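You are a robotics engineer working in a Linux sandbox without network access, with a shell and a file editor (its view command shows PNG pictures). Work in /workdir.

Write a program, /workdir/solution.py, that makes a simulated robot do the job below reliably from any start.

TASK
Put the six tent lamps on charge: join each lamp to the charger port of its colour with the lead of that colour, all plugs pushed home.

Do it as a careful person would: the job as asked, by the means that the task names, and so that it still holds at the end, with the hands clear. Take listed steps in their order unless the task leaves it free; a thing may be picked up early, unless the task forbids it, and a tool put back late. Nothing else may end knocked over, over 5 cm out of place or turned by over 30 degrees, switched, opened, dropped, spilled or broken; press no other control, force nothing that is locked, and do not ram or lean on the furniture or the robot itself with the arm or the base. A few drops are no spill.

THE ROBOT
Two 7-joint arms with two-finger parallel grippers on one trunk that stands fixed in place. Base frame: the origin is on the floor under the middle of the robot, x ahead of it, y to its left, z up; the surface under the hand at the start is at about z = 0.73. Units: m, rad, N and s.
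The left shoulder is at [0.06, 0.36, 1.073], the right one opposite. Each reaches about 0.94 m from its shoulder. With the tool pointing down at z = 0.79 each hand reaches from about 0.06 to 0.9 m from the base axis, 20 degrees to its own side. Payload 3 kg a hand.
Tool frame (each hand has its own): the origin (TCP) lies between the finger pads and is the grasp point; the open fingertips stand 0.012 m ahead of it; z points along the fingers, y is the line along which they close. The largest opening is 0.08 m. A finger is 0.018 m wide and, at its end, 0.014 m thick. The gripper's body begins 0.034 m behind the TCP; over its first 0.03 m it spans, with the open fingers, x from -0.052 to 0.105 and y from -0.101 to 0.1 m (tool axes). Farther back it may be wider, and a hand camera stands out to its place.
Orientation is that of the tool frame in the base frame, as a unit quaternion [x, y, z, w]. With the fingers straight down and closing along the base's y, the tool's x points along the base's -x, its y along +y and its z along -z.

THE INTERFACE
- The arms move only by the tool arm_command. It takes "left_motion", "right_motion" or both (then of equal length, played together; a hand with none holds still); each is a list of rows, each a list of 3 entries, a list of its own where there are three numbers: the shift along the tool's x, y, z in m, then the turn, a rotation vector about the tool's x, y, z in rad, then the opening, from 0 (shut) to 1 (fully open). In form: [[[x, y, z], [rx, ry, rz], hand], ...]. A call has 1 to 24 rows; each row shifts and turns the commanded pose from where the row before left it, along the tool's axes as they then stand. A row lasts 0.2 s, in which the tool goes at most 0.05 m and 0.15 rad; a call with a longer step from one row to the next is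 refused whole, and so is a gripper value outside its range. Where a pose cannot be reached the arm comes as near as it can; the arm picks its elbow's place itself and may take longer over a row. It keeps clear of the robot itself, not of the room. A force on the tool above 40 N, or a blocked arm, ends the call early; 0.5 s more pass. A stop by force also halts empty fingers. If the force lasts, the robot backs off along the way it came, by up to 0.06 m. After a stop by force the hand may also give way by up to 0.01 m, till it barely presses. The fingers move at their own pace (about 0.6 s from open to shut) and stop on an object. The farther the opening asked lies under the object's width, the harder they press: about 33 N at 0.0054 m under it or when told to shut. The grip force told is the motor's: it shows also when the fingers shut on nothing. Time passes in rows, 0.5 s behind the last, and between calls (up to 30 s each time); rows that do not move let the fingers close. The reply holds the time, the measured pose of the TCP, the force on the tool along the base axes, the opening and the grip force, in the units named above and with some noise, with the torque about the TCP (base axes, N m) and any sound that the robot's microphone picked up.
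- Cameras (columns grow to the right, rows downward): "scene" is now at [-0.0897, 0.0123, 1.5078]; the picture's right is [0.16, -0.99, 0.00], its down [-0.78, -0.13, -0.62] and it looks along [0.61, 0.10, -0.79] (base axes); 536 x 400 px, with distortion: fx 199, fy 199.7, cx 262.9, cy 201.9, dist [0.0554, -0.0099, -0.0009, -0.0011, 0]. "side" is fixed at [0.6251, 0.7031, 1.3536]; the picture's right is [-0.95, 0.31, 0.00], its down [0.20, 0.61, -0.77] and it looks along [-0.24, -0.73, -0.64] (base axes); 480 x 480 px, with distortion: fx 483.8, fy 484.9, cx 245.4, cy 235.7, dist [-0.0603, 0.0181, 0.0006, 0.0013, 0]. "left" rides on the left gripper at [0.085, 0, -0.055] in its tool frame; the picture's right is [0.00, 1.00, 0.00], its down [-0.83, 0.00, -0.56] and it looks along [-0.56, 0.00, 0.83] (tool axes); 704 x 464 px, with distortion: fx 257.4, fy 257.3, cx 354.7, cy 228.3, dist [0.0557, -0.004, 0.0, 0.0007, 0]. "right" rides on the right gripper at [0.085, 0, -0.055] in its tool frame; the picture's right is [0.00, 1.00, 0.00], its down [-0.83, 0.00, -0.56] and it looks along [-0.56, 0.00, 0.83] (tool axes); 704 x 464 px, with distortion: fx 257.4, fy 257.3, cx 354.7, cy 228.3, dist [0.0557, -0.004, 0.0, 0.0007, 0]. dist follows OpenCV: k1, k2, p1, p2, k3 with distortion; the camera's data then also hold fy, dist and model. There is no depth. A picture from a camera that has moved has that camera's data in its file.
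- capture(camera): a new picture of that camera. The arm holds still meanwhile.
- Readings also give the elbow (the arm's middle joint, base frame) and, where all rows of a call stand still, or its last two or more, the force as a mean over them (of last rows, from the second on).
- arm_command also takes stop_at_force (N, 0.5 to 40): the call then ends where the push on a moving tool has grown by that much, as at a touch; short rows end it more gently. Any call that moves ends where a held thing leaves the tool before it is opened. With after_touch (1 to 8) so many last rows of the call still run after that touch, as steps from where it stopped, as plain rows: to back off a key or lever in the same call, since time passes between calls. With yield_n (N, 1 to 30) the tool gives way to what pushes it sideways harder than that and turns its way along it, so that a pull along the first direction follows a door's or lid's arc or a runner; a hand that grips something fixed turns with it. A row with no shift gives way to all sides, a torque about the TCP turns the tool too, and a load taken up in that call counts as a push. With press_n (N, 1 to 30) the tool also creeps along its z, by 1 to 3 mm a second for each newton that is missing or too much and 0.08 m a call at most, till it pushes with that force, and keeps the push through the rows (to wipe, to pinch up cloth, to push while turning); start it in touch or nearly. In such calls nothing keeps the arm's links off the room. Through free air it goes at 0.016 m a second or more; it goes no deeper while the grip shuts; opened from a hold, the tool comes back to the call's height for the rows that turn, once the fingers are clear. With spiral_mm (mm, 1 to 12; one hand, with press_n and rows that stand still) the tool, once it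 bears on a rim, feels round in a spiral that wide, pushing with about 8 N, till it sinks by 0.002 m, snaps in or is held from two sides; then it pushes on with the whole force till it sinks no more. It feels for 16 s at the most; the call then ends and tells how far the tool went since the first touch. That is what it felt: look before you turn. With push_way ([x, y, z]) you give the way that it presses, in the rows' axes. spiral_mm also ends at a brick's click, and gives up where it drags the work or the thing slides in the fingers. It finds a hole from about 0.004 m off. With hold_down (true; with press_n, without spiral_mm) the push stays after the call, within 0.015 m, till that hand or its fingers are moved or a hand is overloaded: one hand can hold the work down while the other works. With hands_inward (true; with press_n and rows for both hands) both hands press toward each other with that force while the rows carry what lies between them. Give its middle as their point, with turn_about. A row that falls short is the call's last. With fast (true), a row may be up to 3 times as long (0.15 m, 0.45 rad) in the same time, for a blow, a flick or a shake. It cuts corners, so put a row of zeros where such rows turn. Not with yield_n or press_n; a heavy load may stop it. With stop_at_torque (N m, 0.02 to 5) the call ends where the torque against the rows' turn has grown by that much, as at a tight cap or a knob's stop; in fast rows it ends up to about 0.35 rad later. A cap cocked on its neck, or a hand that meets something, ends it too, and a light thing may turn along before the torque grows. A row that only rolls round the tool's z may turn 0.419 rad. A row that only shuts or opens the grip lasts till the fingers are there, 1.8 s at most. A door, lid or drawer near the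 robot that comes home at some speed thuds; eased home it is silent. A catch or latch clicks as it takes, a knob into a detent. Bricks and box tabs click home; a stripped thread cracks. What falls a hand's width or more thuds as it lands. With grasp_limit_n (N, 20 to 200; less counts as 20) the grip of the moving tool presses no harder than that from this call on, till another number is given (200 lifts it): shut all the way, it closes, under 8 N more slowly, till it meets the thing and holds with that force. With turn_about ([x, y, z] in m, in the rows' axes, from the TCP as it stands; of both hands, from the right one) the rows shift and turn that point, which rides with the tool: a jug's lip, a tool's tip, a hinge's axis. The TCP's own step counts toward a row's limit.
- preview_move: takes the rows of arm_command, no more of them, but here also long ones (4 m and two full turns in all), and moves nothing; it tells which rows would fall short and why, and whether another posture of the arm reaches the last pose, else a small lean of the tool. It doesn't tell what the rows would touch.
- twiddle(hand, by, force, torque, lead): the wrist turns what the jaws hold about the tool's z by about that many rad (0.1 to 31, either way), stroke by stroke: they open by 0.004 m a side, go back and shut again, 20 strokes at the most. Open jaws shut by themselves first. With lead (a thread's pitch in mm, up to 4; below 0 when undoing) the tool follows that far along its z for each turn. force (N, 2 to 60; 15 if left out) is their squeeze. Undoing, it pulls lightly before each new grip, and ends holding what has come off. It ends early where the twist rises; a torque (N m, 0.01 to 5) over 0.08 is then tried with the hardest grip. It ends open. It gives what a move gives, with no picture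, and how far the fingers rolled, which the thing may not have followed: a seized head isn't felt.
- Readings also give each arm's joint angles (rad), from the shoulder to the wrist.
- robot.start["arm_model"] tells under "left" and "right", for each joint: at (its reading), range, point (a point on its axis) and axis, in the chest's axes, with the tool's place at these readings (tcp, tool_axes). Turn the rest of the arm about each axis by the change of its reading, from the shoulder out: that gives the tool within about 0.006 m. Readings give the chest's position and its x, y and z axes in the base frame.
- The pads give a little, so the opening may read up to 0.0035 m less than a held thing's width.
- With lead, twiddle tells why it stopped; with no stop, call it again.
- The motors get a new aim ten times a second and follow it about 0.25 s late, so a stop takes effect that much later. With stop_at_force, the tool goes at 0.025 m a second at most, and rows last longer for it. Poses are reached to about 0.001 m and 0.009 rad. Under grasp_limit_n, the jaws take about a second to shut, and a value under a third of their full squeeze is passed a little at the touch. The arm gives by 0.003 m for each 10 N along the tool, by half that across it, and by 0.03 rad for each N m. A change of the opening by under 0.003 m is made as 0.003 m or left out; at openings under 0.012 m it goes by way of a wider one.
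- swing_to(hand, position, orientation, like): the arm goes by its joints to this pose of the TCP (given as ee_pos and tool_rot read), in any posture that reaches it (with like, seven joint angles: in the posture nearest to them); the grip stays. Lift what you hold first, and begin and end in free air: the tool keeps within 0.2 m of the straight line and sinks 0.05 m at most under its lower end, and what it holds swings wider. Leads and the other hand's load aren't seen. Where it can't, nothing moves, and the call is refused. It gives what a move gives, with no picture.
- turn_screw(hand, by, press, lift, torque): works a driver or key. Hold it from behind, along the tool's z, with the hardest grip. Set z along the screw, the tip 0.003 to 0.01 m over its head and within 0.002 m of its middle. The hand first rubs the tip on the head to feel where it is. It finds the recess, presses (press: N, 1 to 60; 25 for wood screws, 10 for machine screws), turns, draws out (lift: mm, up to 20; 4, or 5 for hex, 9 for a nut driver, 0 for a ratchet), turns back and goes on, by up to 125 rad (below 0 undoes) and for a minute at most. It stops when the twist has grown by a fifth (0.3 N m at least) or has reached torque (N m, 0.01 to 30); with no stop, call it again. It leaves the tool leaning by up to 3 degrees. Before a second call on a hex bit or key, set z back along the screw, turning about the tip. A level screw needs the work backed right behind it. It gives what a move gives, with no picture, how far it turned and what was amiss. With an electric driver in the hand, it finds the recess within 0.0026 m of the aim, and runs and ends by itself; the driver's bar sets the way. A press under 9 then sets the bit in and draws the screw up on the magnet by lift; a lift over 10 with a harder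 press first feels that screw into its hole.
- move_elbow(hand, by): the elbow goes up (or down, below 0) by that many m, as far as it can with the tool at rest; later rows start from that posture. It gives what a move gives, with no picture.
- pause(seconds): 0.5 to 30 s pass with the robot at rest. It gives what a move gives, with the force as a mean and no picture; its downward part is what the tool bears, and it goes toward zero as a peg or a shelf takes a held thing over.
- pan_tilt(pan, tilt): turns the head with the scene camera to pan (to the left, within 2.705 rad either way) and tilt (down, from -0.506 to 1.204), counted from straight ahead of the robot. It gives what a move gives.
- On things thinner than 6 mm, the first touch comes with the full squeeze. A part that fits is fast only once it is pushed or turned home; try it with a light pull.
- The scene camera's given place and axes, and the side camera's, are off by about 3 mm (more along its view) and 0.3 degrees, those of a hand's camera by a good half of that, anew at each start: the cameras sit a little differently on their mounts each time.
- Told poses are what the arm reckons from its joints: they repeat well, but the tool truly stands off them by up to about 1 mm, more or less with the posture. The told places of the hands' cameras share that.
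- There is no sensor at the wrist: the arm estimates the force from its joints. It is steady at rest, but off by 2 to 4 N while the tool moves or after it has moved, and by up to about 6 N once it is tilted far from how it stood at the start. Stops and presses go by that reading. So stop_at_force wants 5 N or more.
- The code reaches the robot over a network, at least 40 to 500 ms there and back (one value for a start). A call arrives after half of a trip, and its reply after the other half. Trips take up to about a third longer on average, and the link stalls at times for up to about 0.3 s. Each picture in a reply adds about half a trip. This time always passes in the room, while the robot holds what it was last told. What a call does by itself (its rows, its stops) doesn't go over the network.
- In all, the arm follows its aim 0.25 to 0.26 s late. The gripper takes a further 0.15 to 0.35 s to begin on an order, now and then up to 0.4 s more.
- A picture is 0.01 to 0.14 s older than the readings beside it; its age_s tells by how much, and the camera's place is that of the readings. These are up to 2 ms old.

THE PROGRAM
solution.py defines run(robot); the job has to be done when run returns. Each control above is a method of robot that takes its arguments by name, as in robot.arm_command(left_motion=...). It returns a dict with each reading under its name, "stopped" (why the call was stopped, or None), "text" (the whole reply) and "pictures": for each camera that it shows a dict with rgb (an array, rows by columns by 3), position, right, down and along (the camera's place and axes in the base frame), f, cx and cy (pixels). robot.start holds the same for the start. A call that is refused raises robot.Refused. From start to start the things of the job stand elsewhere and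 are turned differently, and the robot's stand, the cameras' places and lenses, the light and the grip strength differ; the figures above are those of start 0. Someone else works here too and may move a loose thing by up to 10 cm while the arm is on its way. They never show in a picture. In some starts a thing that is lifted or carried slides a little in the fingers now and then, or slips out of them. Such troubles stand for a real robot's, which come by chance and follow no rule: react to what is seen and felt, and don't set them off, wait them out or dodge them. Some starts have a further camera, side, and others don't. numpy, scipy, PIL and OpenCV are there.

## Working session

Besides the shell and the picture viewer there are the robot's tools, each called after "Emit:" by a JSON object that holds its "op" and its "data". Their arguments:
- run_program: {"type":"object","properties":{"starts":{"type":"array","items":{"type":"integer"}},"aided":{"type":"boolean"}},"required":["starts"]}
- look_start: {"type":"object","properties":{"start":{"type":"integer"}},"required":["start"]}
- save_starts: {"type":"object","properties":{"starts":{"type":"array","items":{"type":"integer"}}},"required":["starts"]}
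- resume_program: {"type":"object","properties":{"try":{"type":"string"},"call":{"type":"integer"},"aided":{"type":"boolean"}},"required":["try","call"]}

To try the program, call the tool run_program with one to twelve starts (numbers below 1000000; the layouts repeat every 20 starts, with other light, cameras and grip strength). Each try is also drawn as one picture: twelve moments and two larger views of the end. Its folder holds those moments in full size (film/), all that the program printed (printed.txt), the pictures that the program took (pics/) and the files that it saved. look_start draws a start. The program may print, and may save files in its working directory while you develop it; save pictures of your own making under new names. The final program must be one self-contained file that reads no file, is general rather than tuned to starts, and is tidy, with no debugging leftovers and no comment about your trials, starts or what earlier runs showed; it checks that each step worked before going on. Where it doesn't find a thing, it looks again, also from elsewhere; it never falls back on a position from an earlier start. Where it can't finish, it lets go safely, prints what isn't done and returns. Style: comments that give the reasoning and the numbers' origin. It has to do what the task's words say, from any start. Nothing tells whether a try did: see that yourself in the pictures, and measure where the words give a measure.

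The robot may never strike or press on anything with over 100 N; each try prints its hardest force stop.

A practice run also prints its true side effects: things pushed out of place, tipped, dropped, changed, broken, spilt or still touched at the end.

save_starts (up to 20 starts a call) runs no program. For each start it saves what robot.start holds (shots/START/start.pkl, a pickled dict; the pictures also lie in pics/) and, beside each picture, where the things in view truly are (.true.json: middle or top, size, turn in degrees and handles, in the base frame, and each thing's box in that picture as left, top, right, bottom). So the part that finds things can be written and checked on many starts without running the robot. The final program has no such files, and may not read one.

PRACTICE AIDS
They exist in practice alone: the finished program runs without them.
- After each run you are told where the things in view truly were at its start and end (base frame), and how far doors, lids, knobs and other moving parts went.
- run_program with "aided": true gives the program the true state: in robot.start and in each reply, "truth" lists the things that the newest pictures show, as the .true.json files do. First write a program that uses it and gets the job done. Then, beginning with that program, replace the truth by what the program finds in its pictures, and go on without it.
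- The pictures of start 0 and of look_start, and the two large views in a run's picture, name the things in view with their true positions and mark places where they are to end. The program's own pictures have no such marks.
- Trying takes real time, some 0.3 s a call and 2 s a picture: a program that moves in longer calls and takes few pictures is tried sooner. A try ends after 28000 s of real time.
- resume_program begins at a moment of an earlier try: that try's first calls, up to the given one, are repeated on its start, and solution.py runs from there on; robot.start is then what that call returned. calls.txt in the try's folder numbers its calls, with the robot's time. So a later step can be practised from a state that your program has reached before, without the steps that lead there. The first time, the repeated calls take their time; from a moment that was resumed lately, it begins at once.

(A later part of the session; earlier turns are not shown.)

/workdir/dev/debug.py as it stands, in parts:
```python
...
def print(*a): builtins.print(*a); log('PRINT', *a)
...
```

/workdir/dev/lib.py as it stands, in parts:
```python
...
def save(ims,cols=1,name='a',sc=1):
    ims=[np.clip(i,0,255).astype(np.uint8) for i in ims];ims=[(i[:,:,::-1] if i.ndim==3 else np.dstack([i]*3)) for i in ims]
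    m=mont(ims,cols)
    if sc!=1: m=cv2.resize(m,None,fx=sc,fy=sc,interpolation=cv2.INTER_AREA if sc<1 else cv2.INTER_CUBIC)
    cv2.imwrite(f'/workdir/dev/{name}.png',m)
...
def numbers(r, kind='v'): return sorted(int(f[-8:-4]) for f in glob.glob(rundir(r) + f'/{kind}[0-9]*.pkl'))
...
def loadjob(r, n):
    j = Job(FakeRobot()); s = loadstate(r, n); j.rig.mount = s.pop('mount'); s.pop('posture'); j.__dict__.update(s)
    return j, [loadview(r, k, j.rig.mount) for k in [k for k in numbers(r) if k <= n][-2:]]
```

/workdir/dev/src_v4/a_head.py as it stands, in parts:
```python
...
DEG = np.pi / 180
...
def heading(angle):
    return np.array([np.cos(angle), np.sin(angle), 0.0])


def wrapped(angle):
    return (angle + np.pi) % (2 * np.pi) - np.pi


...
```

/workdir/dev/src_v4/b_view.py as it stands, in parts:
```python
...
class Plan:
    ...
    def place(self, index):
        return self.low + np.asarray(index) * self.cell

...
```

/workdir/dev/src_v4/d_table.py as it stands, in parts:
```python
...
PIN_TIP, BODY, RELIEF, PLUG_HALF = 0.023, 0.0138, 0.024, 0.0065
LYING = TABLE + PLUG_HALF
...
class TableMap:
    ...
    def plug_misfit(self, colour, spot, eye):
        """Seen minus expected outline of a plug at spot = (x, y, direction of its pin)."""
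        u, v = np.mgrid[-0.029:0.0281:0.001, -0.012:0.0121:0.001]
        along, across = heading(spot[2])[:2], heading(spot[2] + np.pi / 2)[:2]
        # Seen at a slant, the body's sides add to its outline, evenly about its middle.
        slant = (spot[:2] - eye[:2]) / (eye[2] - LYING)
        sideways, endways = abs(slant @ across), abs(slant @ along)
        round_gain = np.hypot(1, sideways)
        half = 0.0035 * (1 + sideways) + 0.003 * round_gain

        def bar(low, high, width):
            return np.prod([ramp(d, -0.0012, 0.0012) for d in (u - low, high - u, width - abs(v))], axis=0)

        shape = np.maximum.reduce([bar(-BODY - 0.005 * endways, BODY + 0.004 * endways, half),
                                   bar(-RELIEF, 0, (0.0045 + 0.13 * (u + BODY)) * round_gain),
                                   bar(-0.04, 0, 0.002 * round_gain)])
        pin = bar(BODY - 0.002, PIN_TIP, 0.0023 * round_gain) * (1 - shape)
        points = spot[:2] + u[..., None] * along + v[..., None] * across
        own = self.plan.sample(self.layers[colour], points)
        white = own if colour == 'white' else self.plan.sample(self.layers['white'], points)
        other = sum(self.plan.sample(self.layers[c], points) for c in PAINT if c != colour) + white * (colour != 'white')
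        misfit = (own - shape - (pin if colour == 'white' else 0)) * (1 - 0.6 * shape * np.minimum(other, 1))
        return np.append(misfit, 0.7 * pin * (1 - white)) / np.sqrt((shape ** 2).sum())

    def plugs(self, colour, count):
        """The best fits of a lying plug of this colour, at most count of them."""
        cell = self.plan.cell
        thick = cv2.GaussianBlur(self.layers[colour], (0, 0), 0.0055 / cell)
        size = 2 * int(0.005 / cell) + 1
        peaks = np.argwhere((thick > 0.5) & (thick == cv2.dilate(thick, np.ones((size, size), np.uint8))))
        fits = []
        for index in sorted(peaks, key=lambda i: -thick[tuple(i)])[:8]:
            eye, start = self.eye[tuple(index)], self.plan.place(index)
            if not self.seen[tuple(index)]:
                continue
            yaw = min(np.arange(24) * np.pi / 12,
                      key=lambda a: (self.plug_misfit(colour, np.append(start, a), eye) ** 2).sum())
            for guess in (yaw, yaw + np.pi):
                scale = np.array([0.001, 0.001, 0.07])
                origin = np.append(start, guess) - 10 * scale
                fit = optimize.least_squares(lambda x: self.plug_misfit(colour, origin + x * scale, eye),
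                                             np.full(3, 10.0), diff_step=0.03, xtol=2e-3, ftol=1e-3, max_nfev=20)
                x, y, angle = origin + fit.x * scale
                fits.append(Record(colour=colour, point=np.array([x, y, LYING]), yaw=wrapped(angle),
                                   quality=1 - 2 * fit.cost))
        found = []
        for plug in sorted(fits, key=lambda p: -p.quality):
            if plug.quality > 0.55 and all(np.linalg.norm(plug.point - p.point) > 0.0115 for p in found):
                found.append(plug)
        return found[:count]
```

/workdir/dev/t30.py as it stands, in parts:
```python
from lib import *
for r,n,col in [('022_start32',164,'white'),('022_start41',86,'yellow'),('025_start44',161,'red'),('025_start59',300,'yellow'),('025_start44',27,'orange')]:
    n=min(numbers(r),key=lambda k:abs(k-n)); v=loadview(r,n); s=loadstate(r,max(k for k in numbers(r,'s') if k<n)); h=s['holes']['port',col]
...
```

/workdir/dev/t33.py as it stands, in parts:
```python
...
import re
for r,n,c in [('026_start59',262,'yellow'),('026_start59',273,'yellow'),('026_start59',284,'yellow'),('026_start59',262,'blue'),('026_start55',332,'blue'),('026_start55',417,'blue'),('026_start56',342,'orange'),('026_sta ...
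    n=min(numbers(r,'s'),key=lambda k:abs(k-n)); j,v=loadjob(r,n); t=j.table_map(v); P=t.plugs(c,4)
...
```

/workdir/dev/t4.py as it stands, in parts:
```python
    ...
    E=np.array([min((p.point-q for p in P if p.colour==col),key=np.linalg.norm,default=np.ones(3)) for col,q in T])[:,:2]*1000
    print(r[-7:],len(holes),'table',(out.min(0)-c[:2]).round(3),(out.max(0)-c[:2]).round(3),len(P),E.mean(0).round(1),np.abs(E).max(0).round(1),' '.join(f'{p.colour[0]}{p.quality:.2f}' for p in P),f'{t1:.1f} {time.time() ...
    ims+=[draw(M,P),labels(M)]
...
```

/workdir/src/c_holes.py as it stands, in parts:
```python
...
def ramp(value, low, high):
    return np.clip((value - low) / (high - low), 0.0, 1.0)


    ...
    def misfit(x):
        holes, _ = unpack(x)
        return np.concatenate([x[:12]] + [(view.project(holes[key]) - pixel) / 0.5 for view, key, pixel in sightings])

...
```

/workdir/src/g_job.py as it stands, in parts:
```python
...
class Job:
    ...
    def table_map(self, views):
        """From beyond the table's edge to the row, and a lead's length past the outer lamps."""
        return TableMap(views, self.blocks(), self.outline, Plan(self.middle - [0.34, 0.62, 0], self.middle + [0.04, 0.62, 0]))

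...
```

```bash
cd /workdir && python3 - <<'E'
def sub(f, a, b, n=1):
    s=open(f).read(); assert s.count(a)==n, (f,a,s.count(a)); open(f,'w').write(s.replace(a,b))
d='src/d_table.py'
sub(d,'''        return np.append(misfit, 0.7 * pin''','''        # The lead's other plug may lie right beside this one; then that side's surplus counts less.
        flanks = [(side * v > 0) * (abs(u) < BODY) * (1 - shape) for side in (1, -1)]
        lopsided = np.subtract(*((own * flank).sum() / (flank.sum() + 1) for flank in flanks))
        misfit[(misfit > 0) & (np.sign(lopsided) * v > 0.005)] *= 1 - 0.7 * ramp(abs(lopsided), 0.15, 0.4)
        return np.append(misfit, 0.7 * pin''')
s=open(d).read(); i=s.index('    def plugs(self')
s=s[:i]+'''    def fit_plug(self, colour, spot, eye):
        """The plug that fits best near a spot. The steps of 0.3 mm that probe the slope span the picture's grain."""
        scale = np.array([0.001, 0.001, 0.07])
        fit = optimize.least_squares(lambda x: self.plug_misfit(colour, spot + (x - 10) * scale, eye),
                                     np.full(3, 10.0), diff_step=0.03, xtol=2e-3, ftol=1e-3, max_nfev=20)
        x, y, yaw = spot + (fit.x - 10) * scale
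        return Record(colour=colour, point=np.array([x, y, LYING]), yaw=wrapped(yaw), quality=1 - 2 * fit.cost)

    def plugs(self, colour, count):
        """The best fits of a lying plug of this colour, at most count of them."""
        cell = self.plan.cell
        # Blurred this much, a cable keeps 0.3 of its colour, a plug 0.75 and two side by side 0.95.
        thick = cv2.GaussianBlur(self.layers[colour], (0, 0), 0.0055 / cell)
        size = 2 * int(0.005 / cell) + 1
        peaks = np.argwhere((thick > 0.5) & (thick == cv2.dilate(thick, np.ones((size, size), np.uint8))) & self.seen)
        fits = []
        for index in sorted(map(tuple, peaks), key=lambda index: -thick[index])[:8]:
            eye = self.eye[index]
            for aside in (0, PLUG_HALF, -PLUG_HALF) if thick[index] > 0.8 else (0,):
                spots = [np.append(self.plan.place(index) + aside * heading(yaw + np.pi / 2)[:2], yaw)
                         for yaw in np.arange(24) * np.pi / 12]
                spot = min(spots, key=lambda spot: (self.plug_misfit(colour, spot, eye) ** 2).sum())
                fits += [self.fit_plug(colour, spot + [0, 0, turn], eye) for turn in (0, np.pi)]
        found = []
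        for plug in sorted(fits, key=lambda plug: -plug.quality):
            if plug.quality > 0.55 and all(np.linalg.norm(plug.point - other.point) > 0.0115 for other in found):
                found.append(plug)
        return found[:count]
'''
open(d,'w').write(s)
E
cd dev && cat > t34.py <<'E'
from lib import *
import time
ims=[]
for r,n,c in [('026_start59',262,'yellow'),('026_start59',262,'blue'),('026_start55',417,'blue'),('026_start56',342,'orange'),('026_start56',200,'orange'),('026_start50',330,'yellow'),('026_start50',343,'yellow'),('026_start44',212,'white'),('026_start44',359,'white'),('026_start57',307,'orange'),('026_start54',274,'white'),('025_start44',355,'white'),('025_start59',266,'yellow'),('025_start59',266,'blue'),('025_start59',285,'blue'),('025_start53',389,'white'),('025_start50',391,'yellow'),('025_start62',243,'red')]:
    n=min(numbers(r,'s'),key=lambda k:abs(k-n)); j,v=loadjob(r,n); t=j.table_map(v); t0=time.time(); P=t.plugs(c,4); t0=time.time()-t0
    print(r,n,c,round(t0,1),[(p.point[:2].round(3),round(p.yaw/DEG),round(float(p.quality),2)) for p in P])
    th=cv2.GaussianBlur(t.layers[c],(0,0),5.5); i=np.array(np.unravel_index(th.argmax(),th.shape)); lo=np.maximum(i-45,0)
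    im=np.zeros((90,90,3),np.float32); part=t.rgb[lo[0]:lo[0]+90,lo[1]:lo[1]+90]; im[:part.shape[0],:part.shape[1]]=part; im=cv2.resize(im,None,fx=3.5,fy=3.5,interpolation=cv2.INTER_CUBIC)
    for p in P:
        f=lambda q:tuple((((t.plan.index(q)-lo)[::-1]+0.5)*3.5).round().astype(int).tolist())
        a,b=heading(p.yaw),heading(p.yaw+np.pi/2)
        cv2.polylines(im,[np.array([f(p.point+x*BODY*a+y*0.0065*b) for x,y in ((1,1),(1,-1),(-1,-1),(-1,1))])],True,(255,0,255),1); cv2.line(im,f(p.point),f(p.point+PIN_TIP*a),(0,0,0),1)
        cv2.putText(im,f'{p.quality:.2f}',f(p.point),0,0.45,(255,0,0),1)
    ims.append(im)
save(ims,6)
E
python3 t34.py
```

```text
026_start59 262 yellow 0.3 [(array([0.45 , 0.443]), -99, 0.9), (array([0.443, 0.434]), -132, 0.74), (array([0.486, 0.62 ]), 79, 0.61), (array([0.472, 0.547]), -102, 0.61)]
026_start59 262 blue 0.2 [(array([0.523, 0.369]), -81, 0.95)]
026_start55 417 blue 0.2 [(array([0.381, 0.044]), -90, 0.94), (array([0.395, 0.039]), -90, 0.94)]
026_start56 342 orange 0.5 [(array([ 0.512, -0.207]), 111, 0.91), (array([ 0.516, -0.191]), 53, 0.79)]
026_start56 200 orange 0.4 [(array([ 0.514, -0.207]), 124, 0.91), (array([ 0.514, -0.195]), -126, 0.81), (array([ 0.551, -0.257]), 95, 0.6), (array([ 0.555, -0.298]), 83, 0.58)]
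026_start50 330 yellow 0.6 [(array([0.383, 0.477]), -59, 0.93), (array([0.392, 0.498]), -44, 0.9), (array([0.393, 0.485]), 73, 0.73), (array([0.348, 0.543]), -56, 0.63)]
026_start50 343 yellow 0.2 [(array([0.429, 0.503]), 77, 0.83)]
026_start44 212 white 0.4 [(array([0.446, 0.227]), -104, 0.84), (array([0.431, 0.217]), -98, 0.72)]
026_start44 359 white 0.1 [(array([0.427, 0.24 ]), -86, 0.84), (array([0.452, 0.226]), -94, 0.83)]
026_start57 307 orange 0.2 [(array([0.429, 0.126]), 99, 0.92)]
026_start54 274 white 0.1 [(array([0.495, 0.153]), -86, 0.84), (array([0.469, 0.165]), -94, 0.83)]
025_start44 355 white 0.4 [(array([0.453, 0.39 ]), -80, 0.89), (array([0.475, 0.387]), -82, 0.89)]
025_start59 266 yellow 0.2 [(array([0.464, 0.456]), -102, 0.93), (array([0.453, 0.452]), 165, 0.83)]
025_start59 266 blue 0.2 [(array([0.506, 0.382]), -76, 0.94), (array([0.516, 0.371]), -23, 0.78)]
025_start59 285 blue 0.2 [(array([0.507, 0.363]), -66, 0.96), (array([0.52 , 0.368]), 55, 0.75)]
025_start53 389 white 0.1 [(array([0.464, 0.643]), 90, 0.66), (array([0.45 , 0.646]), 98, 0.65)]
025_start50 391 yellow 0.2 [(array([0.364, 0.456]), -83, 0.9), (array([0.374, 0.45 ]), 11, 0.74)]
025_start62 243 red 0.3 [(array([0.546, 0.149]), 90, 0.93), (array([0.575, 0.125]), 152, 0.8)]
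```

View /workdir/dev/a.png

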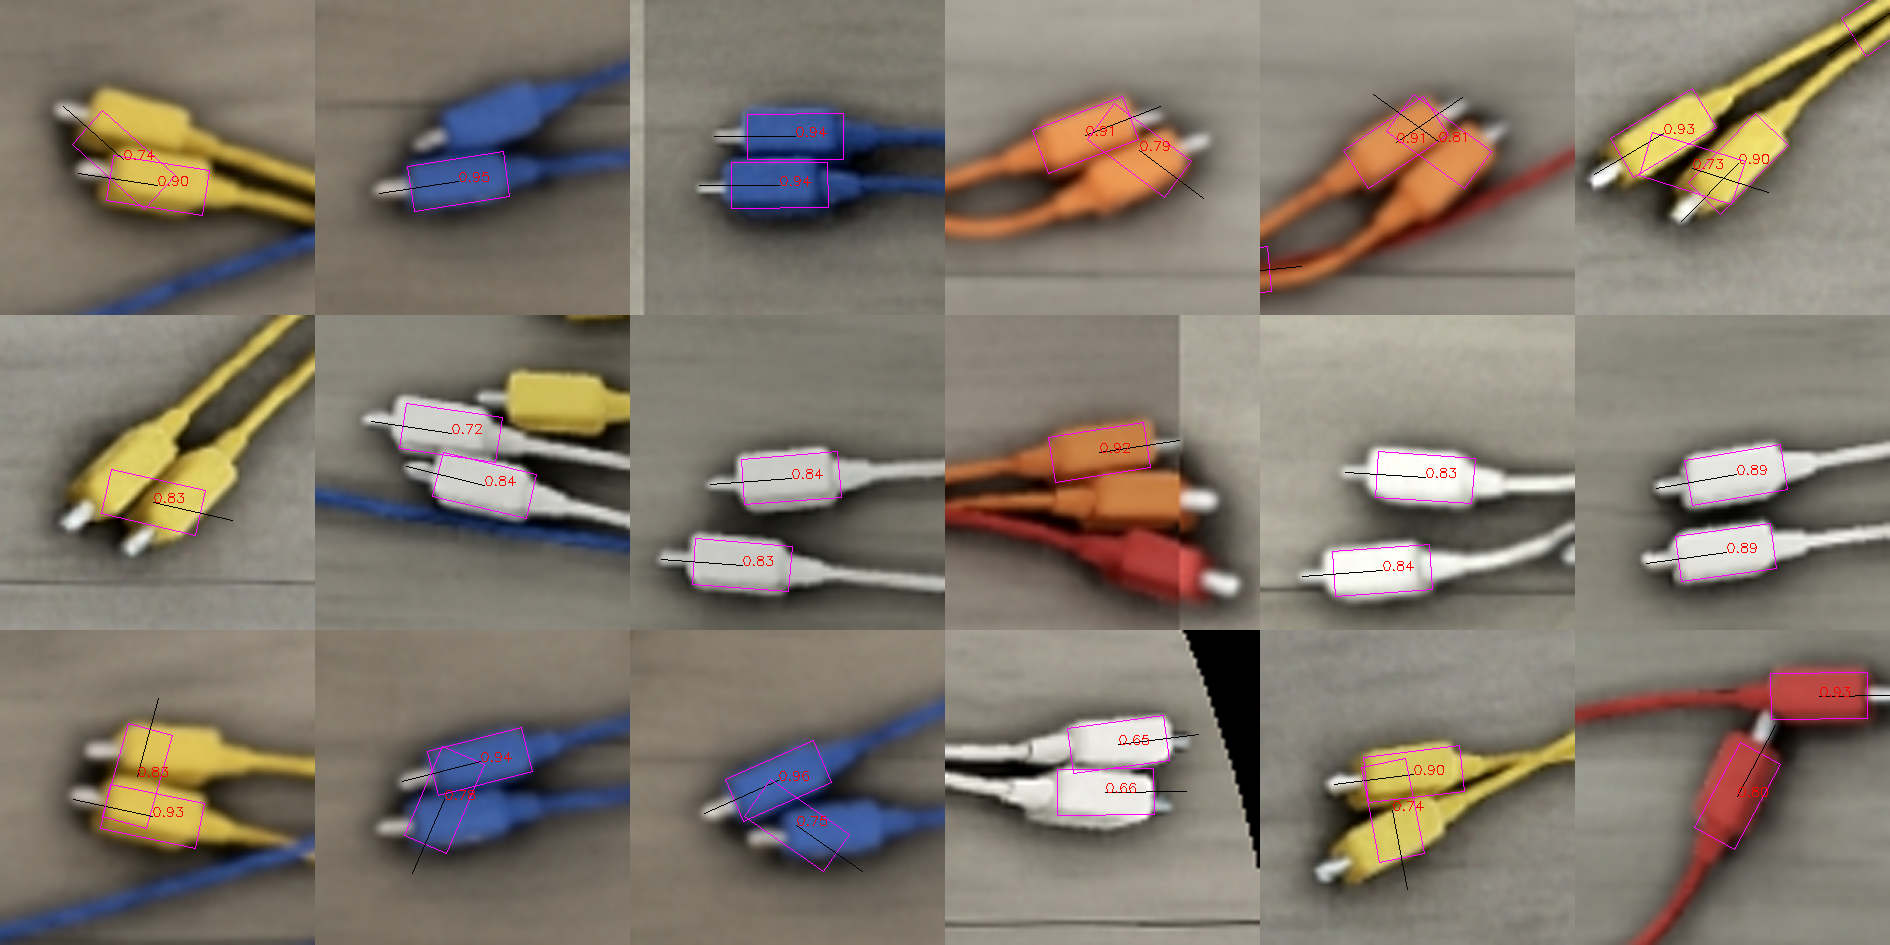

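```bash
cd /workdir && python3 - <<'E'
def sub(f, a, b, n=1):
    s=open(f).read(); assert s.count(a)==n, (f,a,s.count(a)); open(f,'w').write(s.replace(a,b))
d='src/d_table.py'
sub(d,'''            eye = self.eye[index]
            for aside in (0, PLUG_HALF, -PLUG_HALF) if thick[index] > 0.8 else (0,):
                spots = [np.append(self.plan.place(index) + aside * heading(yaw + np.pi / 2)[:2], yaw)
                         for yaw in np.arange(24) * np.pi / 12]
''','''            eye, pair = self.eye[index], thick[index] > 0.85
            for aside in (0, 0.008, -0.008) if pair else (0,):
                spots = [np.append(self.plan.place(index) + (along * heading(yaw) + aside * heading(yaw + np.pi / 2))[:2], yaw)
                         for yaw in np.arange(24) * np.pi / 12 for along in ((-0.007, 0, 0.007) if aside else (0,))]
''')
sub(d,'''        found = []
        for plug in sorted(fits, key=lambda plug: -plug.quality):
            if plug.quality > 0.55 and all(np.linalg.norm(plug.point - other.point) > 0.0115 for other in found):
                found.append(plug)
''','''        found, taken = [], np.full((1, 3), np.inf)
        for plug in sorted(fits, key=lambda plug: -plug.quality):
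            body = plug.point + np.outer((-0.009, 0, 0.009), heading(plug.yaw))
            if plug.quality > 0.55 and spatial.distance.cdist(body, taken).min() > 0.0105:
                found, taken = found + [plug], np.r_[taken, body]
''')
E
cd dev; python3 t34.py
```

```text
026_start59 262 yellow 0.4 [(array([0.433, 0.438]), -105, 0.93), (array([0.45 , 0.443]), -99, 0.9), (array([0.486, 0.62 ]), 79, 0.61), (array([0.472, 0.547]), -102, 0.61)]
026_start59 262 blue 0.3 [(array([0.523, 0.369]), -81, 0.95)]
026_start55 417 blue 0.2 [(array([0.381, 0.044]), -90, 0.94), (array([0.395, 0.039]), -89, 0.93)]
026_start56 342 orange 0.5 [(array([ 0.523, -0.193]), 116, 0.91), (array([ 0.512, -0.207]), 111, 0.91)]
026_start56 200 orange 0.5 [(array([ 0.514, -0.207]), 124, 0.91), (array([ 0.524, -0.193]), 131, 0.9), (array([ 0.551, -0.257]), 95, 0.6), (array([ 0.555, -0.298]), 83, 0.58)]
026_start50 330 yellow 0.5 [(array([0.392, 0.498]), -44, 0.9), (array([0.385, 0.475]), -51, 0.76), (array([0.348, 0.543]), -56, 0.63)]
026_start50 343 yellow 0.2 [(array([0.42 , 0.496]), -45, 0.93), (array([0.427, 0.512]), -43, 0.92)]
026_start44 212 white 0.1 [(array([0.446, 0.227]), -104, 0.84), (array([0.431, 0.217]), -98, 0.72)]
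026_start44 359 white 0.1 [(array([0.427, 0.24 ]), -86, 0.84), (array([0.452, 0.226]), -94, 0.83)]
026_start57 307 orange 0.3 [(array([0.429, 0.126]), 99, 0.92), (array([0.443, 0.135]), 91, 0.92)]
026_start54 274 white 0.1 [(array([0.495, 0.153]), -86, 0.84), (array([0.469, 0.165]), -94, 0.83)]
025_start44 355 white 0.2 [(array([0.475, 0.387]), -82, 0.89), (array([0.453, 0.39 ]), -79, 0.89)]
025_start59 266 yellow 0.3 [(array([0.464, 0.456]), -102, 0.93)]
025_start59 266 blue 0.3 [(array([0.522, 0.376]), -81, 0.94), (array([0.506, 0.382]), -76, 0.94)]
025_start59 285 blue 0.3 [(array([0.515, 0.362]), -129, 0.77)]
025_start53 389 white 0.1 [(array([0.464, 0.643]), 90, 0.66), (array([0.45 , 0.646]), 98, 0.65)]
025_start50 391 yellow 0.4 [(array([0.373, 0.446]), 167, 0.82)]
025_start62 243 red 0.5 [(array([0.546, 0.149]), 91, 0.93), (array([0.575, 0.125]), 152, 0.8)]
```

View /workdir/dev/a.png

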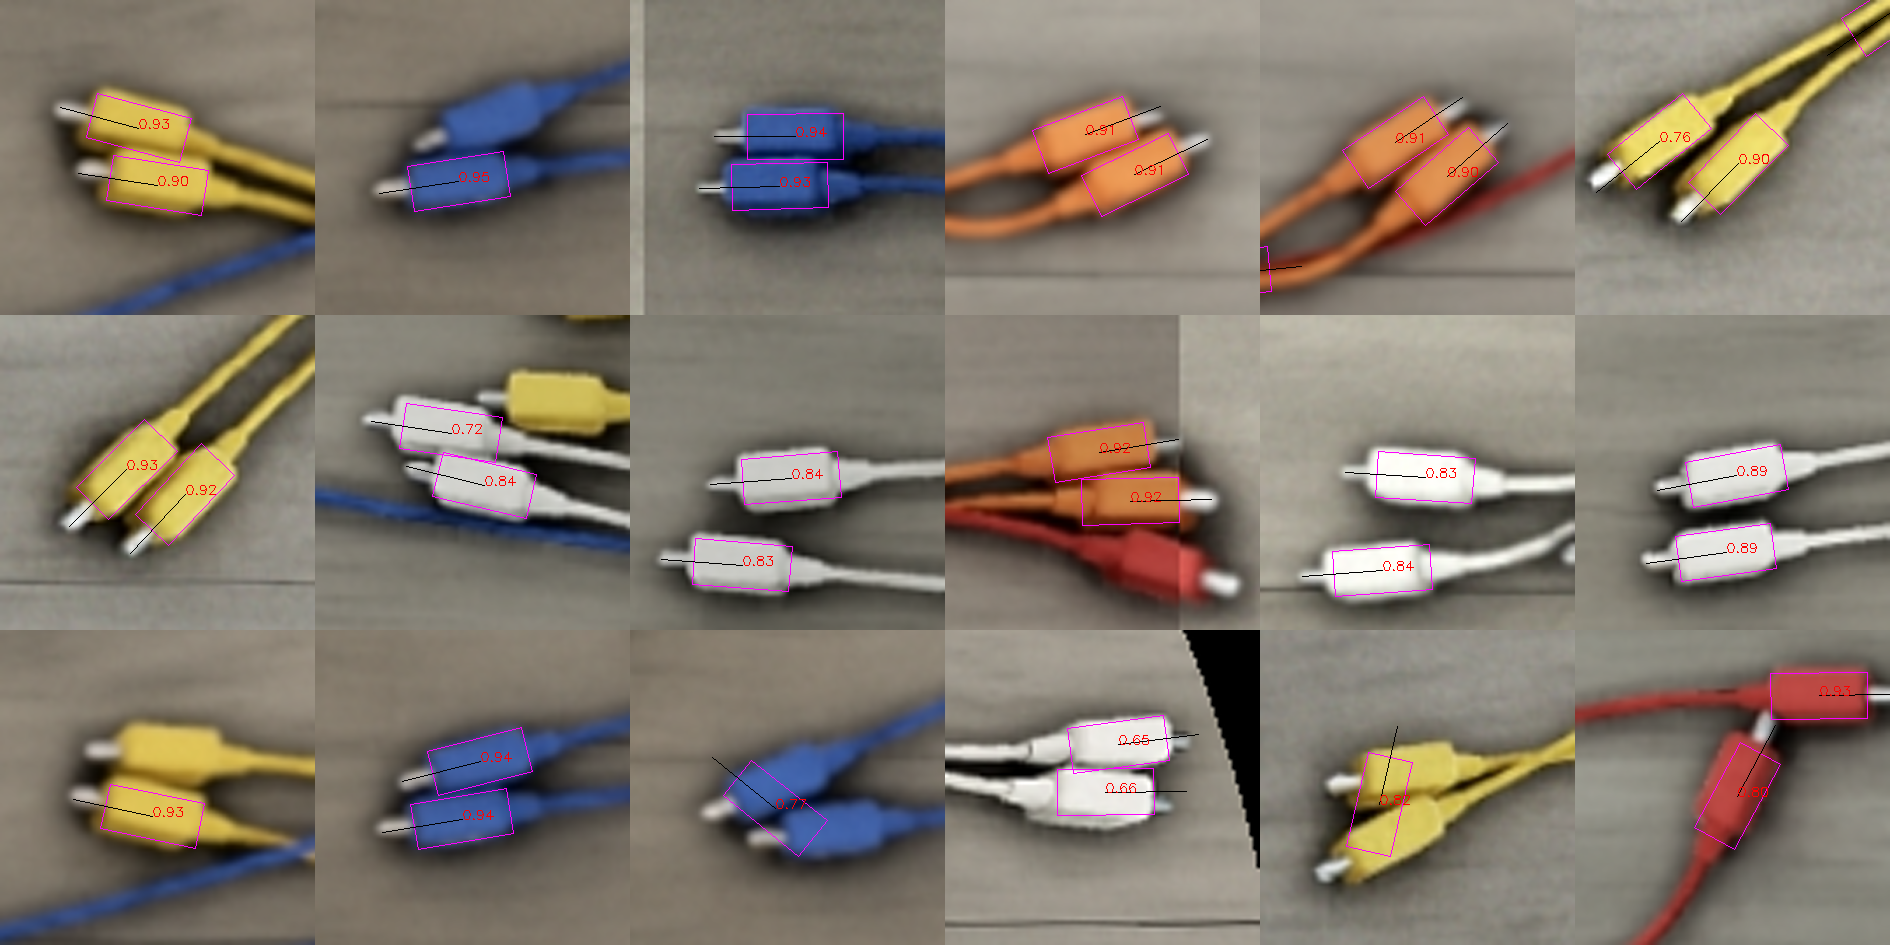

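```bash
cd /workdir && python3 - <<'E'
d='src/d_table.py'
s=open(d).read(); i=s.index('    def plugs(self')
s=s[:i]+'''    def plugs(self, colour, count):
        """The best fits of a lying plug of this colour, at most count of them."""
        # Blurred this much, a cable keeps 0.3 of its colour, a plug 0.75 and two side by side 0.95.
        skip = round(0.003 / self.plan.cell)
        thick = (cv2.GaussianBlur(self.layers[colour], (0, 0), 0.0055 / self.plan.cell) * self.seen)[::skip, ::skip]
        cells = np.argwhere((thick > 0.5) & (thick > 0.8 * ndimage.maximum_filter(thick, 7)))
        guesses = [(np.append(self.plan.place(index), yaw), self.eye[tuple(index)])
                   for index in skip * cells[np.argsort(-thick[tuple(cells.T)])[:120]] for yaw in np.arange(24) * np.pi / 12]
        tried = []
        for spot, eye in sorted(guesses, key=lambda guess: (self.plug_misfit(colour, *guess) ** 2).sum()):
            if len(tried) < 10 and all(np.hypot(*(spot - other)[:2]) > 0.007 or abs(wrapped(spot - other)[2]) > 40 * DEG for other, _ in tried):
                tried.append((spot, eye))
        found, taken = [], np.full((1, 3), np.inf)
        for plug in sorted((self.fit_plug(colour, *guess) for guess in tried), key=lambda plug: -plug.quality):
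            body = plug.point + np.outer((-0.009, 0, 0.009), heading(plug.yaw))
            if plug.quality > 0.65 and spatial.distance.cdist(body, taken).min() > 0.0105:
                found, taken = found + [plug], np.r_[taken, body]
        return found[:count]
'''
open(d,'w').write(s)
E
cd dev; python3 t34.py
```

```text
026_start59 262 yellow 1.8 [(array([0.433, 0.438]), -105, 0.93), (array([0.45 , 0.443]), -99, 0.9)]
026_start59 262 blue 0.9 [(array([0.523, 0.369]), -81, 0.95), (array([0.504, 0.379]), -71, 0.92)]
026_start55 417 blue 0.9 [(array([0.381, 0.044]), -90, 0.94), (array([0.395, 0.039]), -89, 0.94)]
026_start56 342 orange 1.7 [(array([ 0.523, -0.193]), 116, 0.91), (array([ 0.512, -0.207]), 110, 0.91)]
026_start56 200 orange 1.8 [(array([ 0.514, -0.207]), 124, 0.91), (array([ 0.524, -0.193]), 131, 0.9)]
026_start50 330 yellow 1.7 [(array([0.383, 0.477]), -59, 0.93), (array([0.392, 0.498]), -44, 0.9)]
026_start50 343 yellow 0.9 [(array([0.42 , 0.496]), -45, 0.93), (array([0.427, 0.512]), -43, 0.92)]
026_start44 212 white 0.8 [(array([0.446, 0.227]), -104, 0.85), (array([0.429, 0.218]), -90, 0.73)]
026_start44 359 white 0.8 [(array([0.427, 0.239]), -86, 0.84), (array([0.452, 0.225]), -94, 0.83)]
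026_start57 307 orange 1.0 [(array([0.429, 0.126]), 99, 0.92), (array([0.443, 0.136]), 91, 0.92)]
026_start54 274 white 0.7 [(array([0.495, 0.153]), -86, 0.84), (array([0.469, 0.164]), -95, 0.83)]
025_start44 355 white 1.0 [(array([0.453, 0.39 ]), -79, 0.89), (array([0.475, 0.387]), -82, 0.89)]
025_start59 266 yellow 1.0 [(array([0.446, 0.461]), -94, 0.94), (array([0.464, 0.456]), -102, 0.93)]
025_start59 266 blue 0.8 [(array([0.522, 0.376]), -81, 0.94), (array([0.506, 0.382]), -76, 0.94)]
025_start59 285 blue 0.8 [(array([0.507, 0.363]), -67, 0.96), (array([0.522, 0.378]), -82, 0.93)]
025_start53 389 white 0.7 [(array([0.464, 0.639]), 89, 0.7)]
025_start50 391 yellow 1.2 [(array([0.364, 0.455]), -82, 0.91), (array([0.383, 0.451]), -62, 0.9)]
025_start62 243 red 0.8 [(array([0.545, 0.149]), 93, 0.92), (array([0.576, 0.125]), 151, 0.79)]
```

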